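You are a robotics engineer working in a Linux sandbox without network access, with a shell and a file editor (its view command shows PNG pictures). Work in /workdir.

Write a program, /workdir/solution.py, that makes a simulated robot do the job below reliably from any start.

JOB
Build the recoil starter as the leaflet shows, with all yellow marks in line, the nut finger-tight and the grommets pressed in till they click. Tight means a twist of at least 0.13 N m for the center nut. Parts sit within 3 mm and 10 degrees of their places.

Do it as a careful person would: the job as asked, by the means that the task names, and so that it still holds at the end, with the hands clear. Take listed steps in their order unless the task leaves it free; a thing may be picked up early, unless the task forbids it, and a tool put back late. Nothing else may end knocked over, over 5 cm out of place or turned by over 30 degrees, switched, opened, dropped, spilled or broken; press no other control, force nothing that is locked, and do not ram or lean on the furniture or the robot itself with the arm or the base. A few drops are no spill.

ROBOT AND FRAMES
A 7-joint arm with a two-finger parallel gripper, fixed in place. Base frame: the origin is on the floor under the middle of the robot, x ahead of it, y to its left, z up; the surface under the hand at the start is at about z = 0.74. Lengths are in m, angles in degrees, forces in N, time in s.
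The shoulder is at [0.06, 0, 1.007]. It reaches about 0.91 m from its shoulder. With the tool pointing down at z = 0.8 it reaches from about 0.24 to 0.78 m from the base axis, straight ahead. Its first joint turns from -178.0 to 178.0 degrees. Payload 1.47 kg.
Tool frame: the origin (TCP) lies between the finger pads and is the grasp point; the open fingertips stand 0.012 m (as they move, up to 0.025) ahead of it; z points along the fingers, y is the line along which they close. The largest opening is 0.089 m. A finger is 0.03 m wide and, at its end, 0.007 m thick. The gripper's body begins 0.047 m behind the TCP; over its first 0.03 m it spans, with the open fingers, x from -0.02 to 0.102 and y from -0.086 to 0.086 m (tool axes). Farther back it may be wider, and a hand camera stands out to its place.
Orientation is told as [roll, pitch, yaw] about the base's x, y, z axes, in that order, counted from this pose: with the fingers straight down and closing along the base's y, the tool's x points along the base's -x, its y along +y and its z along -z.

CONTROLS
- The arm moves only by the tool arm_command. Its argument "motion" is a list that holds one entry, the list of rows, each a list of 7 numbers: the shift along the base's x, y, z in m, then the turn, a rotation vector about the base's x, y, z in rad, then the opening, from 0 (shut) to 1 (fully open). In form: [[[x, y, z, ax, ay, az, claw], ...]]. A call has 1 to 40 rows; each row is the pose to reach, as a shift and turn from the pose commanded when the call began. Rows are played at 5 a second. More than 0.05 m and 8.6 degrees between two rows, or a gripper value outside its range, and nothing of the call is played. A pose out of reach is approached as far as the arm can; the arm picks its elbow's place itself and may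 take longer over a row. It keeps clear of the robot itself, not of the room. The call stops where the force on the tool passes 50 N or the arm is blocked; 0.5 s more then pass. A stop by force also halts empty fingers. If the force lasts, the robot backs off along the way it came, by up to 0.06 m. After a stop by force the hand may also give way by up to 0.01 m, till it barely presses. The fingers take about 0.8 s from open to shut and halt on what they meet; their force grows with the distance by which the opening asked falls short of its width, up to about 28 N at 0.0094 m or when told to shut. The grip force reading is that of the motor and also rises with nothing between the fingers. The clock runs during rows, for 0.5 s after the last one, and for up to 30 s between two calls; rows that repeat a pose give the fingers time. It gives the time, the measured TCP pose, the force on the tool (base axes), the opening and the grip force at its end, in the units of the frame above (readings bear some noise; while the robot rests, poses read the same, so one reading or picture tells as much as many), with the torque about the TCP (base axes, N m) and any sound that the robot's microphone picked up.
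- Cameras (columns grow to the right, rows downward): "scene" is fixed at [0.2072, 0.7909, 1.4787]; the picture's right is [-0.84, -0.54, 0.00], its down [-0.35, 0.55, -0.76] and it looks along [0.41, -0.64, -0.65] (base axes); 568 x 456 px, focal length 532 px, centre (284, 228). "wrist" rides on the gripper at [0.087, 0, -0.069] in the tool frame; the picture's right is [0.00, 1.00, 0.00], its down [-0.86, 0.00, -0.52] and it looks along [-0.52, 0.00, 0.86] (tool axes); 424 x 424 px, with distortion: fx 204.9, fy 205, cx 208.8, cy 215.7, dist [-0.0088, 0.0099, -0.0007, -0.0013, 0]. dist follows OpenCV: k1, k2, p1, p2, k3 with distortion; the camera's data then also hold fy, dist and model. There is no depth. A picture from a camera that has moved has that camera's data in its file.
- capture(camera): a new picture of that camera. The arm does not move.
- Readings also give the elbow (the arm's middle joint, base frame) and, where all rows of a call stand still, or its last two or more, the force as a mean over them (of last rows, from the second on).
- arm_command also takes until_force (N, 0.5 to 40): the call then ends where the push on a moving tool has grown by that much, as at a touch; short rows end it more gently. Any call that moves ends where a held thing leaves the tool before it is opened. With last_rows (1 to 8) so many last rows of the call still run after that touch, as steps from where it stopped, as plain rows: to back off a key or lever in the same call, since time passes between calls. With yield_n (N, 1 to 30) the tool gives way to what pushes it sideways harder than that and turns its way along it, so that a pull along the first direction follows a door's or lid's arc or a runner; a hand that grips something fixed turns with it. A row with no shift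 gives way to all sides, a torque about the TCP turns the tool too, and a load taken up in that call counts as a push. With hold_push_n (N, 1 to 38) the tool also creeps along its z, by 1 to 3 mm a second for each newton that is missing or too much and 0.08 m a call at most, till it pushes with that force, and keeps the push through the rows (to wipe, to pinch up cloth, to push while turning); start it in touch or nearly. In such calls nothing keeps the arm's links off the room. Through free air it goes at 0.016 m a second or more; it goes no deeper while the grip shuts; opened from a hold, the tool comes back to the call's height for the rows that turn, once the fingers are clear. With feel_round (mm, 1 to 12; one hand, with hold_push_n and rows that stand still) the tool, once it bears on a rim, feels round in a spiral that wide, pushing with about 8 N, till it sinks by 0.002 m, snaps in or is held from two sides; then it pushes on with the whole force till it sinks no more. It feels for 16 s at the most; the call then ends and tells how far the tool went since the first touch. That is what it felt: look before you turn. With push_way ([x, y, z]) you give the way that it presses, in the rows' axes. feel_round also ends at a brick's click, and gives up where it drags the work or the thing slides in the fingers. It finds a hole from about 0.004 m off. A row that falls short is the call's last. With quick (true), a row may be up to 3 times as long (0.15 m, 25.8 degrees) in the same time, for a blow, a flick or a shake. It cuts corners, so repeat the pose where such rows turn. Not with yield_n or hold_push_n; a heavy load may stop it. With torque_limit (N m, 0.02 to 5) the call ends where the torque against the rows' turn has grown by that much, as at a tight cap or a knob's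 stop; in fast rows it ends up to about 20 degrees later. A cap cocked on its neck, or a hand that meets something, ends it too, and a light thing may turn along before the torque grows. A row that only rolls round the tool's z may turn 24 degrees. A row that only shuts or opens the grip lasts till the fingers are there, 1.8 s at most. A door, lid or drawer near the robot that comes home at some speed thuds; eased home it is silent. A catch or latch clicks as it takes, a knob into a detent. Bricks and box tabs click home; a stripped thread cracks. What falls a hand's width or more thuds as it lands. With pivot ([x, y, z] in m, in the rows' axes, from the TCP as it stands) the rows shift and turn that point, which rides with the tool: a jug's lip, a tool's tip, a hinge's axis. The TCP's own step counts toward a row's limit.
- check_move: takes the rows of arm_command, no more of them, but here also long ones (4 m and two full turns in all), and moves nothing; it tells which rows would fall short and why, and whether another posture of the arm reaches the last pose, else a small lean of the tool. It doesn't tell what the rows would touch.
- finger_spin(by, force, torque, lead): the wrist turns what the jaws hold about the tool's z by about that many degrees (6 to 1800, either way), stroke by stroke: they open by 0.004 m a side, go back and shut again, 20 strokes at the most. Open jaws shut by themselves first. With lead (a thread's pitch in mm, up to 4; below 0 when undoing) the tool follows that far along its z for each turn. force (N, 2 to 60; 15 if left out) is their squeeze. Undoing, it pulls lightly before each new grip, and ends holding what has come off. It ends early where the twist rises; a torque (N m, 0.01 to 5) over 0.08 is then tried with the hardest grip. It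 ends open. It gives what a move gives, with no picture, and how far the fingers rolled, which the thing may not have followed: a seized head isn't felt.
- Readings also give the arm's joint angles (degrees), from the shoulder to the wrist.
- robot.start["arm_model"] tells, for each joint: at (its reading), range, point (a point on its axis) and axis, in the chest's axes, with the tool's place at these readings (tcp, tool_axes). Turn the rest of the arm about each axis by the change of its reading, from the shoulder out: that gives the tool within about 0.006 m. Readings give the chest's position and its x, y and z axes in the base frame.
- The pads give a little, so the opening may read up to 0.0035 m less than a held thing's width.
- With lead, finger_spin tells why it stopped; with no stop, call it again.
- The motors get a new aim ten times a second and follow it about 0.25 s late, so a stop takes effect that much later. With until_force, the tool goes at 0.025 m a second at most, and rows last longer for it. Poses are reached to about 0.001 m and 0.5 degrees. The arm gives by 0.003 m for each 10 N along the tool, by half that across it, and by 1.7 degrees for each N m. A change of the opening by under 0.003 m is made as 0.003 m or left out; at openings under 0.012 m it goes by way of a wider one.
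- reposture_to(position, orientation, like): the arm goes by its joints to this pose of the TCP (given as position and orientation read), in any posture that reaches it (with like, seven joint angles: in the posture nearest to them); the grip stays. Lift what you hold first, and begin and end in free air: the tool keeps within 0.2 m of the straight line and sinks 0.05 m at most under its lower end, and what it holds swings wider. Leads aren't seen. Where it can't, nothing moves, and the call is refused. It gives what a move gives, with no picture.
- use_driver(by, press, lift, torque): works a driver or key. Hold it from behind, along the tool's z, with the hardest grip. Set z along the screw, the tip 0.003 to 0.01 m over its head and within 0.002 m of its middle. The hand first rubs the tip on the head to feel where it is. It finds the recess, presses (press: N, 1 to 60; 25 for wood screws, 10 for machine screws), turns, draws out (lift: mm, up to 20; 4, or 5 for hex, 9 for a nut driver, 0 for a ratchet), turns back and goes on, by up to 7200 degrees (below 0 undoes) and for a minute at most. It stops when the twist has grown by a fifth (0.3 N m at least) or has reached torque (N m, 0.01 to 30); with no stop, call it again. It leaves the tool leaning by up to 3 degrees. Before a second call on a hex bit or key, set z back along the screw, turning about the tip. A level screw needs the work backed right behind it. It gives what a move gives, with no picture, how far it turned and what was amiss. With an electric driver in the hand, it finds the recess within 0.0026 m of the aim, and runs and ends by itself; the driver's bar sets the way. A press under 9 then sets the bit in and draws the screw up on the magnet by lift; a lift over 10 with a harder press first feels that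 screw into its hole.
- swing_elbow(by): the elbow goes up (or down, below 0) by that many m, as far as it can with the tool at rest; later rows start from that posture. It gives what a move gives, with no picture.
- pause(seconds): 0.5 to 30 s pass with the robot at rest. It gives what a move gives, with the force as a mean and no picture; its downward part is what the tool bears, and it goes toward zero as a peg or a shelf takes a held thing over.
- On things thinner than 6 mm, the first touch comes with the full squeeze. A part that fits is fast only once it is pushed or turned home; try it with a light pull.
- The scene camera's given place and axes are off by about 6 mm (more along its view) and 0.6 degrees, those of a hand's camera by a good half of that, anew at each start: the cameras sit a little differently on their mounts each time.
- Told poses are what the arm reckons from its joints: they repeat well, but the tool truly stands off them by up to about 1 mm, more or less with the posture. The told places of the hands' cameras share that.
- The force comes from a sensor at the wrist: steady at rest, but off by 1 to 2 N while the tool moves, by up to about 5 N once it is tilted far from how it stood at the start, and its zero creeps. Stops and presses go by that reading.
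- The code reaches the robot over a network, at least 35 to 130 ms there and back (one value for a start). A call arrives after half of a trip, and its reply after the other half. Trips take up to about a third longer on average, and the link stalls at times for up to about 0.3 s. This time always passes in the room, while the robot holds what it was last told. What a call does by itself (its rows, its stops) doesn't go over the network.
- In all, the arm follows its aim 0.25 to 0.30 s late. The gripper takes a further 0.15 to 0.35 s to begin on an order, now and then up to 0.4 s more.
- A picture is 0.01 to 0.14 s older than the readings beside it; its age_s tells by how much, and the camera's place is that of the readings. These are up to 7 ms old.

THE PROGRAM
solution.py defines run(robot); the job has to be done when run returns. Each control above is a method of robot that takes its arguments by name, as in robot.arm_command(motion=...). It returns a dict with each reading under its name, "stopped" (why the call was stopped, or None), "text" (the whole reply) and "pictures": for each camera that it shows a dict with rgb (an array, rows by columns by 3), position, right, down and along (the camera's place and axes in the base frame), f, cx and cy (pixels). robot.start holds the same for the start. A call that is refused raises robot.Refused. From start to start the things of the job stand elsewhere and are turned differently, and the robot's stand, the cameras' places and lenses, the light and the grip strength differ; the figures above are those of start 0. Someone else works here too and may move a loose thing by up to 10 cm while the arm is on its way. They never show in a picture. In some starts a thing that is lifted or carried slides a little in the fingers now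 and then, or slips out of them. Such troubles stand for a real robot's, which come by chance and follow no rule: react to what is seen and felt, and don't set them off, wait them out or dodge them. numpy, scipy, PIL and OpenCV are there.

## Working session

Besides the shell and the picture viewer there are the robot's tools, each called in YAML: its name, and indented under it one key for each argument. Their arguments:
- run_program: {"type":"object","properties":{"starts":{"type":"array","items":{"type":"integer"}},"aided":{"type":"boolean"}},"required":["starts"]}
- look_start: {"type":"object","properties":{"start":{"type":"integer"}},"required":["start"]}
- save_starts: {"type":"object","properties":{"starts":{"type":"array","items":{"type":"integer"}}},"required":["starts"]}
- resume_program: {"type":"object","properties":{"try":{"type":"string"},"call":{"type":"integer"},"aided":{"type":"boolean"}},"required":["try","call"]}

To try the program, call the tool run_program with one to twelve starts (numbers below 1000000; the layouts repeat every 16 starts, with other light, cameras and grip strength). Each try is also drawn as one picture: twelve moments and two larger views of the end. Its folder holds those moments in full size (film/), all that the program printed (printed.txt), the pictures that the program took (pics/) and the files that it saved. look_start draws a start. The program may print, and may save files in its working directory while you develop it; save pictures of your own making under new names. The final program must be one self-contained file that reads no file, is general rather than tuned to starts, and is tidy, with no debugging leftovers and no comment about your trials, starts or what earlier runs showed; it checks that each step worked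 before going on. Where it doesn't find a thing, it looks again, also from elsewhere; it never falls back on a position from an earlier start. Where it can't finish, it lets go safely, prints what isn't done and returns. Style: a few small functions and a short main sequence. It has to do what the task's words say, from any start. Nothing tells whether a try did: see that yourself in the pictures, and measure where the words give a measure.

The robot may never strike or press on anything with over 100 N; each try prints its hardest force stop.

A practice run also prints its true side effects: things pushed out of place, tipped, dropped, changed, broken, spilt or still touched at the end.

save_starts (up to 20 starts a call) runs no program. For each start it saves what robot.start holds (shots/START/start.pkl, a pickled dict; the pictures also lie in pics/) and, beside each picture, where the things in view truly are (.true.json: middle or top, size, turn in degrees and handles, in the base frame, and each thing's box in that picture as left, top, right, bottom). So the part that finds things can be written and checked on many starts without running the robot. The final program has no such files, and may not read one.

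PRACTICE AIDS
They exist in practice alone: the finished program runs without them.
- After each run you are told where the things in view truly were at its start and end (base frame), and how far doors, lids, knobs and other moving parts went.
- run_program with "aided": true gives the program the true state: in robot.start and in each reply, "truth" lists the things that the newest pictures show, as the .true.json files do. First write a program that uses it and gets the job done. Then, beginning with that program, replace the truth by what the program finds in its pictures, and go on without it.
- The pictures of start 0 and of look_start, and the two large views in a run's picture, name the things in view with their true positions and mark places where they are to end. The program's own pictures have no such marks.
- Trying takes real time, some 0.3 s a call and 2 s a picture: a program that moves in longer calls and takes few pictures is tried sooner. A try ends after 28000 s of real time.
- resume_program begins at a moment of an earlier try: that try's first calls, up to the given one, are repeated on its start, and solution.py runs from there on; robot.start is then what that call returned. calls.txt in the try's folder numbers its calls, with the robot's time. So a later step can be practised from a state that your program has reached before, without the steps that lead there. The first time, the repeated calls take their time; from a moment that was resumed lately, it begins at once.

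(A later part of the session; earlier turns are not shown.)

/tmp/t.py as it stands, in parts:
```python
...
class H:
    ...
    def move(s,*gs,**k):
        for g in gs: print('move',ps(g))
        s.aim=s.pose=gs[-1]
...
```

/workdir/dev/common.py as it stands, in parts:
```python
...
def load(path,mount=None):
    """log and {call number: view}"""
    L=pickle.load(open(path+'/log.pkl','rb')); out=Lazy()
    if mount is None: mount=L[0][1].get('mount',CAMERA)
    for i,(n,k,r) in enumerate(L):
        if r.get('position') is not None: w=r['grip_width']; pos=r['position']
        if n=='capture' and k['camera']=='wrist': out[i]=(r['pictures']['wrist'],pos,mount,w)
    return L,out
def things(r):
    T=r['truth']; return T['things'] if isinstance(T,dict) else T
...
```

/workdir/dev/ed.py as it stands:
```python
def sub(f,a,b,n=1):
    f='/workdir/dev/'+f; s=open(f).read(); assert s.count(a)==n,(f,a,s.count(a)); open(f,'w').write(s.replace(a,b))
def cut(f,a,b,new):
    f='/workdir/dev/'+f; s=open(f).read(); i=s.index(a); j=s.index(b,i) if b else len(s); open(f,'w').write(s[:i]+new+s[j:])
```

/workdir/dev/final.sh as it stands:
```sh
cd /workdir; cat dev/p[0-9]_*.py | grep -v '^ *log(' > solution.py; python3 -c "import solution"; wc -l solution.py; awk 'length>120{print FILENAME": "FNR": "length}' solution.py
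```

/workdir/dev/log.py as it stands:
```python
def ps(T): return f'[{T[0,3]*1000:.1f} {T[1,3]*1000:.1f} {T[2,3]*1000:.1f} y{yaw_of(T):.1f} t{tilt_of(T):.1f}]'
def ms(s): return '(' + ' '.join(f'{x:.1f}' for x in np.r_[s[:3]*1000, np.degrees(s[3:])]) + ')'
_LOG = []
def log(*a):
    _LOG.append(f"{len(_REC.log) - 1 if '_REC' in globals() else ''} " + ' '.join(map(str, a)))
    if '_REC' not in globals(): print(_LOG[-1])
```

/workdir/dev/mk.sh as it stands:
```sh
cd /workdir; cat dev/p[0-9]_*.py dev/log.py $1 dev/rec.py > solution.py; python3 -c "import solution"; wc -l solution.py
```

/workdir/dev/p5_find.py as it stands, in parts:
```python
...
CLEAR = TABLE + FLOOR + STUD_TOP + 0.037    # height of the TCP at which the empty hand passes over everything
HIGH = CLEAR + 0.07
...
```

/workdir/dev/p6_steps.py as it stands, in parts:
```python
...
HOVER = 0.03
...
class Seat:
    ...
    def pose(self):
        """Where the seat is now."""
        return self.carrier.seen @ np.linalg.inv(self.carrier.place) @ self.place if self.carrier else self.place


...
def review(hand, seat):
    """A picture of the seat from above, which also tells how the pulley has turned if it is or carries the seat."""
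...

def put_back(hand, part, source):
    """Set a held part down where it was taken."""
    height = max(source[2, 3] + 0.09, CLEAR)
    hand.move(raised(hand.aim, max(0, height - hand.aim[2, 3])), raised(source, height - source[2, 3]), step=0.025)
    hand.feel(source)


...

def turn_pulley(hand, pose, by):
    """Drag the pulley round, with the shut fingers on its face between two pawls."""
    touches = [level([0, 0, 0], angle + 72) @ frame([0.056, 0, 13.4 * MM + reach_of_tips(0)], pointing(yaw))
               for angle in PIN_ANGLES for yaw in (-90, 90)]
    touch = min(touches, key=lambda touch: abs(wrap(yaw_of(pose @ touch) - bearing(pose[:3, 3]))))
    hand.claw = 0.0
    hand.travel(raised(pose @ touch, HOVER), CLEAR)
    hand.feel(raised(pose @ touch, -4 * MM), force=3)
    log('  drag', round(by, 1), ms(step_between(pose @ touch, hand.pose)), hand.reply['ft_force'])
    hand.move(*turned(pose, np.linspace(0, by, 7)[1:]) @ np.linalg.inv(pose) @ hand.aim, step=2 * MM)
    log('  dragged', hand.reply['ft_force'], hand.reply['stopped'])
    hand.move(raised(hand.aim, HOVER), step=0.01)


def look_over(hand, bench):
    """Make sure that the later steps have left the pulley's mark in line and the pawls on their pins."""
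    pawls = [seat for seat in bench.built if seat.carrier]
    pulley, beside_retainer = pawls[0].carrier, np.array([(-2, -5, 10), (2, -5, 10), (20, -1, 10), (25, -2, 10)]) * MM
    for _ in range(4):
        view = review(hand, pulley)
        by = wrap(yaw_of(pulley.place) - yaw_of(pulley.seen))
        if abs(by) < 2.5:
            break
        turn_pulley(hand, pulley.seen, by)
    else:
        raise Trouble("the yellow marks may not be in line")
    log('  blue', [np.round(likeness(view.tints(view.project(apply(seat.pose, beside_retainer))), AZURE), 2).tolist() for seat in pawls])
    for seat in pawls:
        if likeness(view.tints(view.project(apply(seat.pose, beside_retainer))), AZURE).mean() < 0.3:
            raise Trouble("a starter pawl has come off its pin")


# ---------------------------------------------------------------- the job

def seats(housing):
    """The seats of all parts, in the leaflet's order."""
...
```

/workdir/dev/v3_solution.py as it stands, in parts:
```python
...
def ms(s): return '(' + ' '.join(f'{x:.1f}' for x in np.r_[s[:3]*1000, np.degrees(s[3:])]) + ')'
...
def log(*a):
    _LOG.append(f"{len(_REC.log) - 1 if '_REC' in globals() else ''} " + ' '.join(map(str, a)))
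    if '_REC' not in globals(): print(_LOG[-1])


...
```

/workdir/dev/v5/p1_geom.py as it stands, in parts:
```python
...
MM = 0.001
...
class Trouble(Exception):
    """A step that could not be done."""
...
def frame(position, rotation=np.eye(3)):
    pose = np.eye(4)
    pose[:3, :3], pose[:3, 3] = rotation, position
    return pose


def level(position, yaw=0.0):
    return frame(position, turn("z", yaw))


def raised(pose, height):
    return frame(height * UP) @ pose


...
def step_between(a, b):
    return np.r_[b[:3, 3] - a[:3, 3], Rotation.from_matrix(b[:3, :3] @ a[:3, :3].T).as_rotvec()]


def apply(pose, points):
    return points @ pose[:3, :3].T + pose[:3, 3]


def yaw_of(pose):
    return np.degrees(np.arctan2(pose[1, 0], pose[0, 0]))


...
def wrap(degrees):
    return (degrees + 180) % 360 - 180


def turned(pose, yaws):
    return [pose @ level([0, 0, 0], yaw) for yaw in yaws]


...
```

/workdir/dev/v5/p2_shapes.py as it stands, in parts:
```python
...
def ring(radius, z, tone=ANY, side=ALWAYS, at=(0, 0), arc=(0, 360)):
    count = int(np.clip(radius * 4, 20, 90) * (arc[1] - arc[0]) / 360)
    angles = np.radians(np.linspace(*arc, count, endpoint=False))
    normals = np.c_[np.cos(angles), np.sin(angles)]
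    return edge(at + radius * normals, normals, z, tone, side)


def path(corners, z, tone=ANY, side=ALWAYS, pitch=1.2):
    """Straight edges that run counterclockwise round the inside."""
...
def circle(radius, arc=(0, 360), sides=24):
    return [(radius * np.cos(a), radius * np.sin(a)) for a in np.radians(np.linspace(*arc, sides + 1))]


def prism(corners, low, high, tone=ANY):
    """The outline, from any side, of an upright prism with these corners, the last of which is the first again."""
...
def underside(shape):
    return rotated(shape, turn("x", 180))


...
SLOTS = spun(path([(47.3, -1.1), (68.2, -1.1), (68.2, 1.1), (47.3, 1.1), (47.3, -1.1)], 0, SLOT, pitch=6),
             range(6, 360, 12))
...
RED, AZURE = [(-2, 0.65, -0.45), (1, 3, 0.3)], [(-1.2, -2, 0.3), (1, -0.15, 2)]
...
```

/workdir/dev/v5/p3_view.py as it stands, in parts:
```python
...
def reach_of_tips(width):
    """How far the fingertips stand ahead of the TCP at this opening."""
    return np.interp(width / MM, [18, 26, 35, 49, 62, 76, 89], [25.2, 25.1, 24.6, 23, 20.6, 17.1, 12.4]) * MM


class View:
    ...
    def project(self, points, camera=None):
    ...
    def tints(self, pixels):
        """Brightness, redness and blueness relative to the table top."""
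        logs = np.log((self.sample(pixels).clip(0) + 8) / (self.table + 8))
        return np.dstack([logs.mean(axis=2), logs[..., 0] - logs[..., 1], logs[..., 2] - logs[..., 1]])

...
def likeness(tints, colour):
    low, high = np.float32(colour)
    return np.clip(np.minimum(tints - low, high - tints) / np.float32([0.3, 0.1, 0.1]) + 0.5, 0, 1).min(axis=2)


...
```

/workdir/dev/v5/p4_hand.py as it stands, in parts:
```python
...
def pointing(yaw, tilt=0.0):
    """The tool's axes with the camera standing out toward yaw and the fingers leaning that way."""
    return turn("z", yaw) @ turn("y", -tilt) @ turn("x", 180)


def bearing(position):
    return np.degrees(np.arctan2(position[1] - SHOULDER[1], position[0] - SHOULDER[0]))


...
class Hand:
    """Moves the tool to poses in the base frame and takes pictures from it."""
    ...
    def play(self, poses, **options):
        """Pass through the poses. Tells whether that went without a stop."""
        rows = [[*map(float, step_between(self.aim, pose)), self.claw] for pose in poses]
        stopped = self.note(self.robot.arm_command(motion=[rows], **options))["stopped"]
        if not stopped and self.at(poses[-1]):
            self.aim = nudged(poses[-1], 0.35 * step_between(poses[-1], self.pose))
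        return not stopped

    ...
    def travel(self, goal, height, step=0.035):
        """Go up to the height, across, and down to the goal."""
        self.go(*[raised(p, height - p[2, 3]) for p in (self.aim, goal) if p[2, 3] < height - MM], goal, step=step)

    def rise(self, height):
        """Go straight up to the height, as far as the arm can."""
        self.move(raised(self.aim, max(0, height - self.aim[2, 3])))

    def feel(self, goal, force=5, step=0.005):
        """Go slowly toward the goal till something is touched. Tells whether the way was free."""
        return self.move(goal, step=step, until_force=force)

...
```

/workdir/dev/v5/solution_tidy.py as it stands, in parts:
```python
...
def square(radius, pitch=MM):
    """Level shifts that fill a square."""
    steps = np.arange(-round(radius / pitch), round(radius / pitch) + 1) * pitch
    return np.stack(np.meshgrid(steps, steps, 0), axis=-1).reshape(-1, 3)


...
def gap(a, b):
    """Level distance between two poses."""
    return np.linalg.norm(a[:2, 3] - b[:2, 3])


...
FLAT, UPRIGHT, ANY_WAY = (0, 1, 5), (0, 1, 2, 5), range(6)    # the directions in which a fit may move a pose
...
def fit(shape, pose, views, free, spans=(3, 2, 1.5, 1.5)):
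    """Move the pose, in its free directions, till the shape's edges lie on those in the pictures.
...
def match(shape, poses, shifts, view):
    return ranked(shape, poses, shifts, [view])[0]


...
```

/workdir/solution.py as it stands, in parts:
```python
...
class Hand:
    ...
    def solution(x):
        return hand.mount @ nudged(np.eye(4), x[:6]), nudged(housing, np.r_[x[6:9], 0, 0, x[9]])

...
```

```bash
cd /workdir; grep -v 'sides\|mirror\|  seen\|mess\|  tri\|changes' runs/026_start130/notes.txt | cut -c1-170 | head -n 175
```

```text
23 cal [1.0, 0.98, 0.98, 0.91, 0.94, 0.95, 0.98, 0.77, 0.98, 0.86, 0.0] (1.5 -0.2 1.4 -0.1 -0.3 0.0) [640.4 199.6 751.1 y179.9 t0.0]
34 == spring cassette 53.2 [-12, -7, -18, 143, -8, 10, 6]
42   grip [724.4 29.1 764.1 y3.8 t180.0] w 0.0561 of 0.0560 (0.0 -0.0 0.2 -0.2 -0.1 -0.1)
45 !! lost [694.3 105.1 852.0 y2.1 t179.7] 0.044 None
48 !! the arm stopped in row 7: the held thing left the tool; the commanded pose is now the measured one [694.5 104.8 882.3 y2.2 t179.8] 0.064 None
48 == spring cassette 77.4 [12, 39, -3, 76, 2, 66, 6]
56   TRUE [0.702, 0.065, 0.75]t0
64   stray [715.9 59.8 769.9 y-159.0 t128.9] 0.25 
72   stray [707.5 65.4 739.5 y-176.8 t0.3] 0.91 
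74 !! the spring cassette can't be gripped as it lies [708.3 78.7 877.2 y66.0 t179.0] 0.064 None
74 == spring cassette 144.0 [12, 41, -8, 74, 7, 65, -63]
82   TRUE [0.702, 0.065, 0.75]t0
90   stray [707.7 65.4 739.6 y-176.8 t0.4] 0.89 
90   right [702.8 65.3 760.5 y95.0 t180.0] 66 -1.5
95   grip [702.8 65.3 760.5 y95.0 t180.0] w 0.0649 of 0.0657 (0.1 -0.9 0.7 0.1 -0.1 -0.0)
95   right -> [521.6 -215.2 761.8 y-25.0 t179.9] part [520.1 -219.8 740.2 y63.2 t0.3]
98   right at (-0.3 -0.5 -0.7 0.0 0.0 0.1) 0.0649 [-6, 28, -20, 119, 16, 35, -11]  the force on the tool changed by
108   TRUE [0.522, -0.216, 0.75]t0
116   stray [519.7 -221.0 739.6 y63.6 t0.4] 0.9 
122   grip [519.7 -221.0 763.6 y-116.1 t180.0] w 0.0561 of 0.0560 (0.4 -0.1 0.3 -0.1 0.0 -0.0)
126   hand 0.0561 (0.0 0.0 0.5 -0.0 0.0 0.7) 0.75
128   down (-0.5 -0.3 26.1 0.0 0.2 0.2) 0.044 [-0.5, -0.3, 0.1] None
129   felt (3.2 3.5 11.1 0.1 0.1 0.4) 0.044 None None
130   felt (7.2 -4.5 11.2 0.4 -0.0 -1.1) 0.0444 None None
130 !! lost [647.6 195.1 786.4 y-1.7 t179.6] 0.0444 None
133 !! the spring cassette left the fingers [644.3 194.7 810.9 y-1.8 t179.7] 0.064 None
133 == spring cassette 312.9 [27, 39, -11, 89, 9, 53, 15]
141   TRUE [0.634, 0.199, 0.761]t0
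149   stray [519.6 -198.1 813.9 y79.4 t96.2] 0.1 
157   stray [640.4 198.6 750.7 y171.4 t0.3] 0.77 
165 == rope pulley 382.5 [8, -8, -40, 143, -20, 10, 15]
173   grip [682.0 449.3 781.9 y25.9 t165.0] w 0.0449 of 0.0454 (0.3 -0.4 -0.1 0.0 0.1 0.0)
177 !! lost [672.8 308.0 869.9 y25.5 t165.1] 0.0332 None
180 !! the arm hook [673.3 307.4 899.6 y25.5 t165.1] 0.0532 None
180 == rope pulley 410.9 [39, 36, -17, 83, 13, 47, -6]
188   TRUE [0.682, 0.382, 0.752]t0
196   stray [659.1 439.8 726.6 y-141.1 t43.2] 0.12 
204   stray [682.0 381.4 739.9 y-179.2 t0.2] 0.93 
210   grip [684.5 383.6 780.4 y41.5 t173.0] w 0.0449 of 0.0454 (0.3 -0.1 0.4 0.1 0.1 0.0)
212 !! lost [685.0 383.3 795.4 y41.5 t173.0] 0.0328 None
215 !! the arm stopped in row 6: the held thing left the tool; the commanded pose is now the measured one [685.0 382.8 825.7 y41.5 t173.0] 0.0528 None
215 == rope pulley 525.6 [43, 63, -26, 49, 27, 66, -20]
223   TRUE [0.683, 0.38, 0.752]t0
231   stray [683.5 380.1 739.9 y-178.1 t0.1] 0.97 
240   grip [687.4 380.1 780.9 y1.4 t172.0] w 0.0449 of 0.0454 (-0.5 -0.3 -0.5 0.1 -0.2 -0.1)
244   hand 0.0449 (0.0 0.0 -0.4 -0.0 0.0 1.3) 0.76
246   down (-0.1 -0.2 -0.5 0.2 -0.0 0.1) 0.0449 [-0.9, 0.0, 0.6] None
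251   pulley (0.9 -0.4 0.0 0.0 0.0 -0.9)
251   check (0.7 -0.5 -0.2 0.0 0.0 -0.9) 0.81
259 == starter pawl 621.1 [32, -12, -65, 141, -37, 13, 28]
267   grip [601.3 -52.5 770.4 y-14.7 t180.0] w 0.0141 of 0.0146 (-0.4 0.0 -0.2 -0.1 -0.1 0.0)
271 !! lost [597.2 199.6 826.4 y-90.6 t179.9] 0.0015 None
274 !! the arm hook [597.2 199.3 856.4 y-90.6 t180.0] 0.0229 None
274 == starter pawl 649.3 [66, 41, -57, 98, 39, 62, 87]
276   pulley (0.9 -0.3 -0.2 0.0 0.0 -1.0)
284   TRUE [0.609, -0.01, 0.745]t0 [0.611, 0.194, 0.782]t180 [0.615, -0.147, 0.745]t0
292   stray [609.3 -62.5 737.4 y-90.2 t32.5] 0.01 
300   stray [608.4 204.8 787.0 y-77.2 t178.5] 0.68 
300   right [613.6 194.7 802.5 y10.0 t180.0] 36 -0.1
305   grip [613.6 194.7 802.5 y10.0 t180.0] w 0.0352 of 0.0363 (-0.9 0.0 0.3 -0.0 0.1 -0.0)
305   right -> [506.2 -207.7 764.5 y-25.0 t117.0] part [522.5 -203.5 755.1 y-113.5 t118.4]
308   right at (0.2 0.1 0.1 0.0 0.1 -0.1) 0.0352 [-8, 51, -17, 147, 0, -78, 14]  the force on the tool changed by
318   TRUE [0.519, -0.215, 0.746]t90 [0.609, -0.01, 0.745]t0 [0.615, -0.147, 0.745]t0
326   stray [517.9 -203.5 746.3 y-109.9 t84.5] 0.63 
334   stray [517.8 -203.4 746.0 y-110.1 t86.1] 0.61 
342   stray [620.5 -51.6 733.3 y-91.1 t49.7] 0.01 
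350   stray [517.6 -203.3 746.2 y-110.3 t87.7] 0.63 
358   stray [583.6 -97.3 813.5 y154.9 t70.7] 0.16 
366   stray [613.4 -15.4 775.7 y11.8 t88.8] 0.3 
366   right [525.6 -218.3 769.2 y-20.0 t145.0] 37 -4.7
371   grip [525.6 -218.3 769.2 y-20.0 t145.0] w 0.0363 of 0.0371 (-0.0 0.2 0.1 -0.0 -0.1 -0.2)
371   right -> [502.2 -206.2 767.2 y-25.0 t130.4] part [526.6 -205.4 752.8 y-111.9 t0.0]
374   right at (-0.2 0.4 0.3 -0.1 0.3 0.2) 0.0363 [-27, 34, 2, 152, 1, -55, -2]  the force on the tool changed by
384   TRUE [0.506, -0.207, 0.747]t90 [0.609, -0.01, 0.745]t0 [0.615, -0.147, 0.745]t0
392   stray [515.4 -199.8 747.6 y-118.0 t91.1] 0.57 
400   stray [621.3 -56.6 736.4 y-91.1 t66.0] 0.01 
411   stray [515.8 -200.1 748.0 y-118.2 t94.7] 0.59 
419   stray [562.3 -96.0 822.7 y-25.2 t93.6] 0.18 
427   stray [598.4 -12.9 815.6 y14.8 t54.0] 0.12 
435   stray [566.6 -33.0 749.0 y86.9 t54.1] 0.24 
435   right [491.1 -198.9 766.5 y-30.0 t122.0] 37 2.3
440   grip [491.1 -198.9 766.5 y-30.0 t122.0] w 0.0356 of 0.0368 (0.3 -0.2 -0.1 -0.1 -0.0 -0.1)
440   right -> [540.2 -224.1 768.6 y-25.0 t145.0] part [527.4 -205.6 748.0 y-115.3 t2.4]
443   right at (0.2 -0.4 0.1 0.0 0.1 -0.2) 0.0356 [-10, 61, -26, 62, 19, 97, -10]  the force on the tool changed by
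453   TRUE [0.52, -0.213, 0.745]t0 [0.609, -0.01, 0.745]t0 [0.615, -0.147, 0.745]t0
461   stray [519.9 -202.1 740.1 y-86.3 t1.1] 0.68 
467   grip [520.0 -202.4 769.8 y-85.8 t180.0] w 0.0141 of 0.0146 (0.1 0.1 0.4 0.0 -0.0 0.1)
471   hand 0.0141 (0.0 0.0 0.5 -0.0 -0.0 -1.6) 0.67
473   down (0.0 -0.3 1.4 0.0 0.0 0.2) 0.0141 [-0.6, -0.8, 0.3] None
478   pulley (0.2 -0.4 -0.2 0.0 0.0 -0.8)
478   check (0.7 0.1 0.9 0.0 0.0 0.8) 0.77
486 == starter pawl 1482.2 [6, -8, -37, 143, -17, 10, 13]
494   grip [598.5 -11.6 770.2 y8.3 t180.0] w 0.0141 of 0.0146 (-0.0 -0.0 -0.3 0.1 0.0 0.0)
498   hand 0.0141 (0.0 0.0 -0.3 -0.0 -0.0 0.1) 0.54
500   down (-0.3 0.1 2.0 -0.1 -0.1 0.2) 0.0141 [-0.9, -0.7, 0.2] None
505   pulley (0.4 -0.7 -0.2 0.0 0.0 -0.6)
505   check (-0.3 0.4 0.6 0.0 0.0 -0.1) 0.79
513 == starter pawl 1522.0 [9, -8, -40, 143, -18, 10, 13]
521   grip [604.4 -143.2 769.7 y-21.8 t180.0] w 0.0141 of 0.0146 (0.1 0.1 -0.0 -0.4 -0.2 -0.0)
524 !! lost [626.3 -98.7 858.0 y1.5 t179.6] 0.0035 None
527 !! the arm stopped in row 7: the held thing left the tool; the commanded pose is now the measured one [626.2 -98.9 887.8 y1.4 t179.6] 0.0224 None
527 == starter pawl 1545.1 [16, 27, -31, 98, 16, 59, -21]
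529   pulley (-0.0 -0.9 -0.2 0.0 0.0 -0.5)
537   TRUE [0.591, -0.082, 0.745]t180 [0.597, 0.189, 0.782]t0 [0.672, 0.166, 0.782]t0
545   stray [617.3 -135.2 734.4 y-54.1 t55.1] 0.01 
553   stray [593.4 -92.8 750.4 y101.7 t179.2] 0.7 
553   right [598.2 -79.8 766.0 y15.0 t180.0] 37 -0.2
558   grip [598.2 -79.8 766.0 y15.0 t180.0] w 0.0361 of 0.0371 (0.1 -0.5 -0.0 0.0 0.0 0.1)
558   right -> [508.6 -209.5 765.3 y-25.0 t117.0] part [513.4 -223.6 751.1 y63.7 t117.7]
561   right at (-0.2 0.3 -0.6 0.0 -0.2 0.1) 0.0361 [-61, 58, 35, 146, 1, -78, -33]  the force on the tool changed by
574   TRUE [0.519, -0.214, 0.747]t90 [0.597, 0.189, 0.782]t0 [0.672, 0.166, 0.782]t0
582   stray [509.7 -222.1 747.3 y65.3 t85.8] 0.53 
590   stray [596.6 199.2 776.0 y-88.7 t5.9] 0.6 
598   stray [573.8 -11.9 756.4 y-109.4 t22.8] 0.07 
606   stray [597.3 -6.9 726.9 y-113.4 t41.6] 0.01 
617   stray [598.1 -129.1 737.8 y-52.7 t31.5] 0.01 
625   stray [598.1 198.9 775.9 y-89.8 t2.5] 0.58 
633   stray [567.3 -6.6 750.3 y-85.0 t54.3] 0.3 
641   stray [644.4 168.3 756.0 y36.1 t62.9] 0.15 
641   right [526.1 -217.4 770.0 y-25.0 t145.0] 37 1.6
646   grip [526.1 -217.4 770.0 y-25.0 t145.0] w 0.0352 of 0.0368 (-0.1 -0.2 0.7 -0.0 -0.1 -0.0)
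646   right -> [501.8 -206.1 767.0 y-25.0 t129.1] part [517.4 -225.5 752.4 y65.6 t0.2]
649   right at (0.0 -0.1 0.2 0.2 -0.1 0.1) 0.0352 [-45, 38, 21, 151, 6, -59, -15]  the force on the tool changed by
659   TRUE [0.525, -0.216, 0.745]t0 [0.597, 0.189, 0.782]t0 [0.672, 0.166, 0.782]t0
667   stray [515.8 -222.2 739.9 y38.6 t2.1] 0.73 
673   grip [516.3 -222.2 770.4 y38.6 t180.0] w 0.0141 of 0.0146 (0.1 0.5 -0.2 0.1 -0.1 0.0)
676 !! lost [597.8 -112.0 857.6 y71.8 t179.8] 0.0029 None
679 !! the arm stopped in row 10: the held thing left the tool; the commanded pose is now the measured one [597.6 -112.4 887.9 y71.7 t179.7] 0.0229 None
679 == starter pawl 2143.7 [4, 20, -17, 105, 7, 55, -88]
681   pulley (0.3 -1.1 -0.2 0.0 0.0 -0.5)
689   TRUE [0.526, -0.144, 0.745]t180 [0.597, 0.189, 0.782]t0 [0.672, 0.166, 0.782]t0
697   stray [523.1 -229.2 730.2 y-1.2 t20.4] 0.01 
705   stray [596.7 199.1 776.0 y-88.9 t5.5] 0.59 
715   stray [520.6 -134.6 750.3 y-62.1 t179.1] 0.73 
715   right [521.5 -153.0 765.7 y-125.0 t180.0] 37 -0.2
721   grip [521.5 -153.0 765.7 y-125.0 t180.0] w 0.0363 of 0.0370 (0.3 0.6 0.3 -0.1 0.1 0.0)
721   right -> [509.7 -208.3 770.6 y-25.0 t117.0] part [511.9 -221.7 751.1 y51.3 t117.9]
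724   right at (-0.5 -0.2 0.1 0.1 0.2 0.2) 0.0363 [20, 63, -44, 147, -2, -78, 44]  the force on the tool changed by
737   TRUE [0.525, -0.215, 0.745]t180 [0.597, 0.189, 0.782]t0 [0.672, 0.166, 0.782]t0
745   stray [518.4 -223.6 750.3 y49.9 t178.4] 0.69 
745   right [509.5 -208.0 767.1 y-20.0 t122.0] 38 -0.3
750   grip [509.5 -208.0 767.1 y-20.0 t122.0] w 0.026 of 0.0376 (0.1 -0.1 0.2 -0.1 0.1 0.1)
752 !! the starter pawl was missed [509.2 -208.2 797.4 y-19.7 t122.1] 0.046 None
752 == starter pawl 2400.6 [-12, 14, -14, 143, 169, 36, -171]
754   pulley (0.4 -0.8 -0.2 0.0 0.0 -0.5)
765   TRUE [0.532, -0.213, 0.745]t180 [0.597, 0.189, 0.782]t0 [0.672, 0.166, 0.782]t0
773   stray [522.6 -219.9 750.4 y32.6 t178.8] 0.63 
781   stray [522.7 -219.6 750.2 y32.6 t179.2] 0.71 
781   right [538.4 -218.9 765.8 y-45.0 t180.0] 38 -0.2
786   grip [538.4 -218.9 765.8 y-45.0 t180.0] w 0.0367 of 0.0377 (-0.4 -0.3 0.1 0.1 -0.1 0.0)
786   right -> [410.1 350.5 767.6 y45.0 t117.0] part [424.5 349.1 751.1 y129.3 t117.7]
789   right at (0.5 0.5 -0.8 0.2 0.2 0.0) 0.0352 [67, 52, -22, 146, -1, -78, 19]  the force on the tool changed by
799   TRUE [0.416, 0.358, 0.747]t90 [0.597, 0.189, 0.782]t0 [0.672, 0.166, 0.782]t0
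807   stray [421.8 346.4 747.9 y137.8 t86.8] 0.6 
815   stray [596.7 199.0 776.2 y-88.9 t7.0] 0.58 
823   stray [421.6 346.4 747.1 y137.8 t85.7] 0.59 
834   stray [590.6 8.3 747.4 y-176.9 t87.6] 0.03 
842   stray [626.0 -47.2 730.2 y-174.2 t37.2] 0.01 
850   stray [623.1 -163.8 734.6 y-102.4 t60.8] 0.01 
858   stray [568.7 -20.6 752.8 y89.7 t52.9] 0.24 
866   stray [420.6 346.6 750.0 y137.0 t96.2] 0.63 
866   right [421.6 362.8 768.0 y45.0 t145.0] 36 -2.2
871   grip [421.6 362.8 768.0 y45.0 t145.0] w 0.0356 of 0.0356 (0.3 -0.4 0.7 0.2 0.0 0.3)
871   right -> [406.0 344.9 764.9 y45.0 t118.7] part [427.3 351.7 754.9 y128.0 t0.9]
874   right at (-0.0 0.5 0.1 -0.1 0.1 -0.0) 0.0352 [60, 49, -15, 148, -1, -76, 13]  the force on the tool changed by
884   TRUE [0.419, 0.357, 0.745]t0 [0.597, 0.189, 0.782]t0 [0.672, 0.166, 0.782]t0
892   stray [428.6 351.0 739.8 y151.5 t3.5] 0.76 
898   grip [429.0 351.5 770.0 y-28.2 t180.0] w 0.0141 of 0.0146 (0.2 -0.3 -0.1 0.0 0.1 -0.1)
902   hand 0.0141 (0.0 0.0 0.3 0.0 0.0 0.1) 0.84
904   down (-0.1 -0.3 1.8 0.1 0.1 0.1) 0.0141 [-0.6, -0.8, -0.2] None
905   align (0.1 -0.0 1.9 -0.3 -0.2 0.1) None
910   pulley (0.5 -0.0 -0.2 0.0 0.0 0.2)
910   check (-0.3 -0.0 1.3 0.0 0.0 -0.4) 0.78
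918 == friction spring 3036.5 [-25, -6, -4, 143, -3, 9, 2]
926   grip [556.6 499.0 775.4 y-24.8 t179.0] w 0.0209 of 0.0220 (-0.3 0.1 0.7 0.0 -0.0 0.0)
```

```bash
cd /workdir; cat > /tmp/e2.py <<'E'
import sys; sys.path.insert(0,'/workdir/dev')
from ed import *
sub('p6_steps.py',"frame([0.056, 0, 13.4","frame([0.06, 0, 13.4")
sub('p6_steps.py',"""    hand.move(*turned(pose, np.linspace(0, by, 7)[1:]) @ np.linalg.inv(pose) @ hand.aim, step=2 * MM)
""","""    arc = turned(pose, np.r_[[0] * 4, np.linspace(0, by, 12), by]) @ np.linalg.inv(pose) @ hand.aim
    hand.play(arc, hold_push_n=8, push_way=[0, 0, -1])
""")
E
python3 /tmp/e2.py; head -1 runs/023_start121/notes.txt; tail -3 runs/023_start121/calls.txt | cut -c1-150
python3 - <<'E'
import pickle,re,numpy as np
L=pickle.load(open('/workdir/runs/023_start121/log.pkl','rb')); m=L[0][1]['mount']
n=open('/workdir/runs/023_start121/notes.txt').readline()
x,y,z,yaw=[float(t) for t in re.findall(r'\[(\d+\.\d) (\d+\.\d) (\d+\.\d) y(-?\d+\.\d)',n)[0]]
open('/tmp/hook2.py','w').write(f'''
def run(robot):
    from types import SimpleNamespace
    hand = Hand(robot); hand.mount = np.array({m.tolist()})
    S = seats(level(np.array([{x},{y},{z}]) / 1000, {yaw}))
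    for s in S: s.seen = s.place
    for by in (8, -8, 20):
        review(hand, S[1]); turn_pulley(hand, S[1].seen, by)
        try: look_over(hand, SimpleNamespace(built=S))
        except Trouble as t: print(t)
    hand.rise(HIGH)
''')
print(len(L))
E
sh dev/mk.sh /tmp/hook2.py
```

```text
23 cal [0.98, 0.96, 0.95, 0.92, 0.95, 0.92, 0.98, 0.89, 0.98, 0.81, 0.0] (0.0 -1.9 2.2 -0.1 -0.4 -0.3) [640.0 199.9 751.0 y-180.0 t0.0]
357 722.9 s arm_command
358 722.9 s capture
359 724.4 s arm_command
360
1383 solution.py
```

resume_program:
  try: "023_start121"
  call: 359

```text
start 121: the program ran to its end; ended at 808 s after 43 calls; force stops 0; side effects: none; picture: runs/027_start121/film.png
truly, at the start (base frame, m): spring cassette middle [0.731, -0.004, 0.75], turned -104.0 degrees; rope pulley middle [0.73, 0.436, 0.752], turned -122.0 degrees; starter pawl middle [0.504, 0.107, 0.745], turned -65.0 degrees; starter pawl middle [0.617, -0.059, 0.745], turned -92.0 degrees; starter pawl middle [0.648, -0.139, 0.745], turned -110.0 degrees; friction spring middle [0.555, 0.5, 0.752], turned -90.0 degrees; pawl retainer middle [0.792, -0.124, 0.745], turned -105.0 degrees; copper washer middle [0.554, 0.448, 0.757], turned -88.0 degrees; center nut middle [0.557, 0.408, 0.754], turned -88.0 degrees; mounting grommet middle [0.535, 0.005, 0.755], turned -90.0 degrees; mounting grommet middle [0.535, -0.045, 0.755], turned -90.0 degrees; mounting grommet middle [0.535, -0.095, 0.755], turned -90.0 degrees
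truly, at the end (base frame, m): rope pulley middle [0.64, 0.2, 0.775], turned -89.0 degrees; starter pawl middle [0.652, 0.244, 0.782], turned 61.0 degrees; starter pawl middle [0.597, 0.189, 0.782], turned -178.0 degrees; starter pawl middle [0.672, 0.169, 0.782], turned -57.0 degrees; pawl retainer middle [0.641, 0.2, 0.795], turned -87.0 degrees; copper washer middle [0.64, 0.2, 0.801], turned -59.0 degrees; center nut middle [0.64, 0.2, 0.808], turned 153.0 degrees; mounting grommet middle [0.732, 0.2, 0.777], turned -86.0 degrees; mounting grommet middle [0.594, 0.12, 0.777], turned -69.0 degrees; mounting grommet middle [0.594, 0.279, 0.777], turned -49.0 degrees; leaflet middle [0.974, 0.213, 0.873], turned -86.0 degrees
```

```bash
cd /workdir; cut -c1-200 runs/027_start121/notes.txt
```

```text
2   pulley (1.0 0.0 0.0 0.0 0.0 -0.3)
4   drag 8 (0.3 0.5 -1.0 0.1 -0.0 -0.1) [0.4, 0.6, 1.0]
5   dragged [1.4, 3.2, 7.4] None
8   pulley (0.3 0.3 0.0 0.0 0.0 6.0)
10   drag -6.0 (0.2 0.6 -1.1 0.1 0.2 -0.0) [0.2, 0.6, 1.0]
11   dragged [-2.7, -0.6, 7.9] None
14   pulley (0.5 0.2 0.0 0.0 0.0 1.0)
14   blue [[[0.0, 0.0, 1.0, 1.0]], [[0.2800000011920929, 1.0, 1.0, 1.0]], [[1.0, 1.0, 1.0, 1.0]]]
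16   pulley (0.6 0.3 0.0 0.0 0.0 0.9)
18   drag -8 (0.7 0.5 -1.1 -0.1 -0.1 -0.2) [-0.4, 0.5, 1.4]
19   dragged [-4.1, -0.9, 8.8] None
22   pulley (0.8 -0.4 0.0 0.0 0.0 -7.0)
24   drag 7.0 (-0.1 0.5 -1.2 0.0 0.0 0.0) [-0.4, 0.6, 1.6]
25   dragged [0.9, 3.4, 7.3] None
28   pulley (0.4 -0.5 0.0 0.0 0.0 -1.7)
28   blue [[[0.15000000596046448, 0.0, 1.0, 1.0]], [[0.0, 1.0, 1.0, 1.0]], [[1.0, 1.0, 1.0, 1.0]]]
30   pulley (0.4 -0.5 0.0 0.0 0.0 -1.5)
32   drag 20 (1.0 -0.1 -1.0 -0.2 0.1 0.3) [0.3, 0.8, 1.2]
33   dragged [2.1, 5.5, 8.0] None
36   pulley (0.9 0.9 0.0 0.0 0.0 9.6)
38   drag -9.6 (0.9 0.2 -0.5 0.2 0.2 -0.0) [-0.6, 1.1, 1.0]
39   dragged [2.3, -0.6, 7.5] None
42   pulley (-0.1 0.3 0.0 0.0 0.0 0.5)
42   blue [[[0.23999999463558197, 0.0, 1.0, 1.0]], [[0.0, 0.5799999833106995, 1.0, 1.0]], [[1.0, 1.0, 1.0, 1.0]]]
```

```bash
cd /workdir; cat > /tmp/e3.py <<'E'
import sys; sys.path.insert(0,'/workdir/dev')
from ed import *
cut('p6_steps.py',"def turn_pulley(","# ---------------------------------------------------------------- the job",'''def turn_pulley(hand, pose, by):
    """Drag the pulley round, with the shut fingers on its face between two pawls."""
    touches = [level([0, 0, 0], angle + 72) @ frame([0.06, 0, 13.4 * MM + reach_of_tips(0)], pointing(yaw))
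               for angle in PIN_ANGLES for yaw in (-90, 90)]
    touch = min(pose @ touches, key=lambda touch: abs(wrap(yaw_of(touch) - bearing(pose[:3, 3]))))
    hand.claw = 0.0
    hand.travel(raised(touch, HOVER), CLEAR)
    hand.feel(raised(touch, -4 * MM), force=3)
    log('  drag', round(by, 1), ms(step_between(touch, hand.pose)), hand.reply['ft_force'])
    arc = turned(pose, np.r_[[0] * 4, np.linspace(0, by, 12), by]) @ np.linalg.inv(pose) @ hand.aim
    hand.play(arc, hold_push_n=8, push_way=[0, 0, -1])
    hand.move(raised(hand.aim, HOVER), step=0.01)


def look_over(hand, bench):
    """Make sure that the later steps have left the pawls on their pins and the pulley's mark in line."""
    pawls = [seat for seat in bench.built if seat.carrier]
    pulley, tooth = pawls[0].carrier, np.array([(20, -1, 10), (25, -2, 10)]) * MM
    for _ in range(5):
        view = review(hand, pulley)
        log('  blue', [np.round(likeness(view.tints(view.project(apply(seat.pose, tooth))), AZURE), 2).tolist() for seat in pawls])
        if any(likeness(view.tints(view.project(apply(seat.pose, tooth))), AZURE).max() < 0.3 for seat in pawls):
            raise Trouble("a starter pawl has come off its pin")
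        error = wrap(yaw_of(pulley.seen) - yaw_of(pulley.place))
        if abs(error) < 2:
            return
        turn_pulley(hand, pulley.seen, -error - np.sign(error))
    raise Trouble("the yellow marks could not be brought in line")


''')
E
python3 /tmp/e3.py; cat > /tmp/t.py <<'E'
exec(open('/workdir/dev/common.py').read())
import re
for path in sorted(glob.glob('/workdir/runs/02[0-6]_*')+glob.glob('/workdir/runs/01[0-9]_*')):
    try: L=pickle.load(open(path+'/log.pkl','rb'))
    except Exception: continue
    if 'truth' not in L[0][2]: continue
    seen=[(i,t['yaw'],t['centre']) for i,(n,k,r) in enumerate(L) if n=='capture' and r.get('truth') for t in things(r) if t['name']=='spring cassette' and abs(t['centre'][2]-.761)<.003 and np.hypot(t['centre'][0]-.635,t['centre'][1]-.2)<.004]
    notes=open(path+'/notes.txt').read()
    m=[l for l in notes.split('== rope')[0].split('\n') if 'check' in l or 'stray' in l][-1:]
    if seen: print(path[-12:],seen[0][1],seen[-1][1],m)
E
timeout 500 python3 /tmp/t.py
```

```text
/011_start80 -90.0 -90.0 ['42   check (-0.0 -0.3 0.0 0.0 0.0 0.3) 0.81']
/011_start81 -91.0 -91.0 ['42   check (0.1 0.3 0.2 0.0 0.0 -0.8) 0.77']
/011_start82 -89.0 -89.0 ['42   check (0.5 0.4 -0.1 0.0 0.0 2.3) 0.8']
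/011_start83 -90.0 -90.0 ['42   check (-0.2 -0.1 -0.3 0.0 0.0 1.7) 0.77']
/011_start85 -91.0 -91.0 ['42   check (0.9 0.3 -0.2 0.0 0.0 -1.8) 0.79']
/011_start86 -90.0 -89.0 ['42   check (0.8 -0.1 0.3 0.0 0.0 1.3) 0.79']
/011_start89 -90.0 -90.0 ['42   check (0.7 0.3 -0.4 0.0 0.0 -2.3) 0.75']
/017_start90 -89.0 -89.0 ['42   check (0.9 -0.1 -0.3 0.0 0.0 0.7) 0.79']
/017_start92 -90.0 -90.0 ['69   check (0.7 -0.5 -0.0 0.0 0.0 1.7) 0.78']
/017_start93 -90.0 -89.0 ['178   check (-0.1 0.2 -0.1 0.0 0.0 -1.8) 0.65']
/017_start94 -90.0 -90.0 ['42   check (0.1 0.3 -0.8 0.0 0.0 -1.9) 0.78']
/017_start95 -89.0 -89.0 ['42   check (0.8 0.1 -0.2 0.0 0.0 1.6) 0.81']
018_start100 -90.0 -61.0 ['238   check (0.5 -0.5 -0.0 0.0 0.0 -2.3) 0.74']
018_start101 -90.0 -91.0 ['189   check (-0.3 -0.7 -0.1 0.0 0.0 0.4) 0.8']
019_start100 -90.0 -90.0 ['73   check (0.4 -0.4 0.1 0.0 0.0 7.0) 0.79']
019_start102 -91.0 -89.0 ['114   check (0.0 0.0 1.4 0.0 0.0 2.5) 0.63']
/019_start96 -91.0 -90.0 ['118   stray [641.0 199.9 750.3 y178.5 t0.1] 0.76']
/019_start97 -90.0 -90.0 ['110   check (0.7 0.1 0.3 0.0 0.0 -1.8) 0.77']
/019_start98 -89.0 -90.0 ['212   stray [641.1 200.3 751.0 y176.6 t0.2] 0.73']
/019_start99 -90.0 -90.0 ['202   stray [640.5 200.8 750.7 y179.0 t0.5] 0.8']
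021_start111 -89.0 -89.0 ['44   check (0.7 0.1 0.2 0.0 0.0 2.0) 0.79']
021_start112 -90.0 -90.0 ['44   check (0.7 0.2 -0.2 0.0 0.0 -8.4) 0.76']
/021_start97 -90.0 -90.0 ['44   check (0.5 0.1 -0.0 0.0 0.0 -8.1) 0.75']
/021_start98 -90.0 -90.0 ['44   check (0.5 0.1 -0.2 0.0 0.0 8.3) 0.74']
024_start128 -90.0 -90.0 ['53   check (0.7 -0.0 -0.2 0.0 0.0 8.5) 0.76']
024_start129 -91.0 -91.0 ['53   check (0.5 -0.4 -0.5 0.0 0.0 7.1) 0.79']
024_start130 -89.0 -89.0 ['53   check (0.6 0.1 -0.3 0.0 0.0 8.6) 0.78']
024_start131 -90.0 -90.0 ['90   check (0.3 0.2 -0.1 0.0 0.0 8.3) 0.69']
024_start132 -90.0 -90.0 ['262   check (0.5 -0.1 -0.4 0.0 0.0 7.8) 0.76']
024_start133 -90.0 -90.0 ['53   check (0.3 0.3 -0.6 0.0 0.0 -7.4) 0.75']
024_start134 -90.0 -90.0 ['147   check (0.6 0.3 -0.5 0.0 0.0 -7.8) 0.74']
024_start135 -90.0 -90.0 ['82   check (0.4 0.2 -0.5 0.0 0.0 8.7) 0.75']
025_start128 -90.0 -90.0 ['53   check (0.9 0.0 -0.4 0.0 0.0 8.0) 0.77']
025_start130 -91.0 -91.0 ['53   check (-0.1 -0.1 -0.4 0.0 0.0 -8.6) 0.79']
025_start135 -90.0 -90.0 ['53   check (-0.4 0.2 -0.3 0.0 0.0 -8.3) 0.76']
026_start128 -90.0 -90.0 ['160   check (0.8 -0.2 -0.2 0.0 0.0 0.1) 0.76']
026_start130 -91.0 -91.0 ['157   stray [640.4 198.6 750.7 y171.4 t0.3] 0.77 ']
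026_start135 -90.0 -89.0 ['53   check (0.2 0.3 -0.2 0.0 0.0 8.8) 0.75']
```

```bash
cd /workdir; sh dev/final.sh; awk 'length>120{print FNR": "$0}' solution.py; python3 - <<'E'
import ast,re
s=open('/workdir/solution.py').read(); t=ast.parse(s)
names=[n.name for n in ast.walk(t) if isinstance(n,(ast.FunctionDef,ast.ClassDef))]+[n.id for n in ast.walk(t) if isinstance(n,ast.Name) and isinstance(n.ctx,ast.Store)]
print('unused:',sorted({n for n in names if len(re.findall(r'\b'+n+r'\b',s))<2}))
for f in ast.walk(t):
    if isinstance(f,ast.FunctionDef):
        st={n.id for n in ast.walk(f) if isinstance(n,ast.Name) and isinstance(n.ctx,ast.Store)}|{a.arg for a in f.args.args}
        ld={n.id for n in ast.walk(f) if isinstance(n,ast.Name) and isinstance(n.ctx,ast.Load)}
        if st-ld-{'_','self'}: print(f.name,st-ld-{'_','self'})
        if f.end_lineno-f.lineno>28: print('long',f.name,f.end_lineno-f.lineno)
print([l for l in s.split('\n') if re.search(r'\blog\(|\bps\(|\bms\(|open\(|truth',l)])
E
grep -n -B3 -A1 '^# -----' solution.py | head -80; sed -n '/def free_spot/,/^# ---/p' solution.py
```

```text
1312 solution.py
solution.py: 210: 121
solution.py: 653: 121
solution.py: 698: 121
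solution.py: 920: 121
210:                prism(np.add(circle(1.8, sides=6), (15.7, 0)), 12, 20), underside(ring(8.4, 0)), underside(ring(28, 0))]),
653:     pose, _ = max((fit(SLOTS, match(SLOTS, guess, square(0.018, 1.5 * MM), view), [view], UPRIGHT) for guess in guesses),
698:         found.append((score * share, fitted) if -0.025 < fitted[2, 3] - pose[2, 3] < 0.06 else (score * share / 2, pose))
920:         repeats = sum((grip[:3, 1] @ other[:3, 1]) ** 4 / (1 + (gap(grip, other) / 0.012) ** 2) for other in self.failed)
unused: []
put_back {'part'}
['        grey = cv2.GaussianBlur(np.log(self.image.mean(axis=2) + 8), (0, 0), 0.8)', '        logs = np.log((self.sample(pixels).clip(0) + 8) / (self.table + 8))']
16-    """A step that could not be done."""
17-
18-
19:# ---------------------------------------------------------------- frames
20-
--
84-    return np.linalg.norm(a[:2, 3] - b[:2, 3])
85-
86-
87:# ---------------------------------------------------------------- shapes of the parts
88-# A shape is a table of edge points. Each row has five vectors: the point, the edge's direction, the normal
--
242-    np.vstack([prism(circle(9.45), 7.5, 17, DARK), prism(circle(4.8), 0, 7, DARK), ring(4.3, 18.4, LIGHT)]),
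243-    [(5.5, 8, BLACK, True), (2.6, 4, STEEL, True), (12, 16, BLACK, False)], 18.4 * MM, 19 * MM, 10 * MM)
244-
245:# ---------------------------------------------------------------- pictures
246-
--
464-    scores, grid = ring_scores(part.looks, view, z + part.height)
465-    return peaks(scores, grid - part.height * UP, 0.35, 1.5 * max(part.looks[0][1], 8) * MM, 7)
466-
467:# ---------------------------------------------------------------- the arm
468-
--
601-        return view.mount(frame(self.pose[:3, 3], view.camera[:3, :3] @ CAMERA[:3, :3].T), self.mount, self.width)
602-
603-
604:# ---------------------------------------------------------------- finding things
605-
--
870-            return np.mean(np.minimum(np.max(seen, axis=0) ** 2, 0.04))
871-
872-        return on_table(min(range(-40, 46, 5), key=lambda side: mess(side, 0.53, 0.11) + mess(side, 0.51, 0.03)), 0.51)
873:# ---------------------------------------------------------------- taking a part
874-
--
1017-    hand.move(raised(hand.aim, HOVER), step=0.01)
1018-
1019-
1020:# ---------------------------------------------------------------- righting a part that has fallen
1021-
--
1102-    raise Trouble(f"the {part.name} could not be turned upright")
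1103-
1104-
1105:# ---------------------------------------------------------------- fitting a part
1106-
--
1281-    raise Trouble("the yellow marks could not be brought in line")
1282-
1283-
1284:# ---------------------------------------------------------------- the job
1285-
    def free_spot(self):
        """The barest place on the table among those where the hand can lean far both ways."""
        def mess(side, radius, size):
            points = on_table(side, radius) + square(size, 2 * MM)
            seen = [np.where(view.sees(view.project(points)), view.clutter(points, 0.1), -1) for view in self.views]
            return np.mean(np.minimum(np.max(seen, axis=0) ** 2, 0.04))

        return on_table(min(range(-40, 46, 5), key=lambda side: mess(side, 0.53, 0.11) + mess(side, 0.51, 0.03)), 0.51)
# ---------------------------------------------------------------- taking a part
```

```bash
cd /workdir; cat > /tmp/e4.py <<'E'
import sys; sys.path.insert(0,'/workdir/dev')
from ed import *
sub('p2_shapes.py',"""               prism(np.add(circle(1.8, sides=6), (15.7, 0)), 12, 20), underside(ring(8.4, 0)), underside(ring(28, 0))]),
""","""               prism(np.add(circle(1.8, sides=6), (15.7, 0)), 12, 20),
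               underside(ring(8.4, 0)), underside(ring(28, 0))]),
""")
sub('p5_find.py',"""    pose, _ = max((fit(SLOTS, match(SLOTS, guess, square(0.018, 1.5 * MM), view), [view], UPRIGHT) for guess in guesses),
                  key=lambda found: found[1])
""","""    fits = [fit(SLOTS, match(SLOTS, guess, square(0.018, 1.5 * MM), view), [view], UPRIGHT) for guess in guesses]
    pose = max(fits, key=lambda f: f[1])[0]
""")
sub('p5_find.py',"""        found.append((score * share, fitted) if -0.025 < fitted[2, 3] - pose[2, 3] < 0.06 else (score * share / 2, pose))
""","""        plausible = -0.025 < fitted[2, 3] - pose[2, 3] < 0.06
        found.append((score * share, fitted) if plausible else (score * share / 2, pose))
""")
sub('p6_steps.py',"""        repeats = sum((grip[:3, 1] @ other[:3, 1]) ** 4 / (1 + (gap(grip, other) / 0.012) ** 2) for other in self.failed)
""","""        repeats = sum((grip[:3, 1] @ old[:3, 1]) ** 4 / (1 + (gap(grip, old) / 0.012) ** 2) for old in self.failed)
""")
sub('p6_steps.py',"def put_back(hand, part, source):","def put_back(hand, source):")
sub('p6_steps.py',"put_back(hand, part, source)","put_back(hand, source)")
for f in ('p1_geom','p2_shapes','p3_view','p4_hand','p5_find'):
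    p=f'/workdir/dev/{f}.py'; s=open(p).read().rstrip('\n')+'\n\n\n'; open(p,'w').write(s)
E
python3 /tmp/e4.py; sh dev/final.sh; python3 - <<'E'
import re
s=open('/workdir/solution.py').read()
print('4 newlines:',len(re.findall(r'\n\n\n\n',s)),'headers without 2 blanks:',len(re.findall(r'[^\n]\n\n?# -----',s)))
E
mkdir -p dev/v6; cp dev/p*.py dev/v6/; cp solution.py dev/v6/solution_tidy.py; tail -n 62 solution.py
```

```text
1318 solution.py
4 newlines: 0 headers without 2 blanks: 0
        except Trouble as trouble:
            print(f"{part.name}: {trouble}")
    raise Trouble(f"the {part.name} could not be fitted")


def turn_pulley(hand, pose, by):
    """Drag the pulley round, with the shut fingers on its face between two pawls."""
    touches = [level([0, 0, 0], angle + 72) @ frame([0.06, 0, 13.4 * MM + reach_of_tips(0)], pointing(yaw))
               for angle in PIN_ANGLES for yaw in (-90, 90)]
    touch = min(pose @ touches, key=lambda touch: abs(wrap(yaw_of(touch) - bearing(pose[:3, 3]))))
    hand.claw = 0.0
    hand.travel(raised(touch, HOVER), CLEAR)
    hand.feel(raised(touch, -4 * MM), force=3)
    arc = turned(pose, np.r_[[0] * 4, np.linspace(0, by, 12), by]) @ np.linalg.inv(pose) @ hand.aim
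    hand.play(arc, hold_push_n=8, push_way=[0, 0, -1])
    hand.move(raised(hand.aim, HOVER), step=0.01)


def look_over(hand, bench):
    """Make sure that the later steps have left the pawls on their pins and the pulley's mark in line."""
    pawls = [seat for seat in bench.built if seat.carrier]
    pulley, tooth = pawls[0].carrier, np.array([(20, -1, 10), (25, -2, 10)]) * MM
    for _ in range(5):
        view = review(hand, pulley)
        if any(likeness(view.tints(view.project(apply(seat.pose, tooth))), AZURE).max() < 0.3 for seat in pawls):
            raise Trouble("a starter pawl has come off its pin")
        error = wrap(yaw_of(pulley.seen) - yaw_of(pulley.place))
        if abs(error) < 2:
            return
        turn_pulley(hand, pulley.seen, -error - np.sign(error))
    raise Trouble("the yellow marks could not be brought in line")


# ---------------------------------------------------------------- the job

def seats(housing):
    """The seats of all parts, in the leaflet's order."""
    def on_post(part, height, slack=4.5 * MM):
        return Seat(part, raised(housing, height), STUD_TOP - height, slack)

    pulley = on_post(PULLEY, 12.3 * MM)
    pawls = [Seat(PAWL, pin @ level([PIN_RADIUS, 0, 0], 90), 9 * MM, carrier=pulley)
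             for pin in turned(raised(pulley.place, 13 * MM), PIN_ANGLES)]
    grommets = [Seat(GROMMET, ear @ level([EAR_RADIUS, 0, 0]), 8 * MM)
                for ear in turned(raised(housing, RIM - 7.5 * MM), EAR_ANGLES)]
    return [on_post(CASSETTE, 0), pulley, *pawls, on_post(SPRING, 36.5 * MM), on_post(RETAINER, 39.3 * MM),
            on_post(WASHER, 49.2 * MM, 9.5 * MM), on_post(NUT, 51 * MM, 10 * MM), *grommets]


def run(robot):
    hand, left = Hand(robot), seats(np.eye(4))
    try:
        bench = Bench(hand)
        left = seats(bench.housing)
        while left:
            install(hand, bench, left[0])
            left.pop(0)
        look_over(hand, bench)
        print("The recoil starter is built.")
    except (Trouble, robot.Refused) as trouble:
        print(f"Stopped because {trouble}. Not fitted: {', '.join(seat.part.name for seat in left) or 'none'}.")
    hand.rise(HIGH)
```

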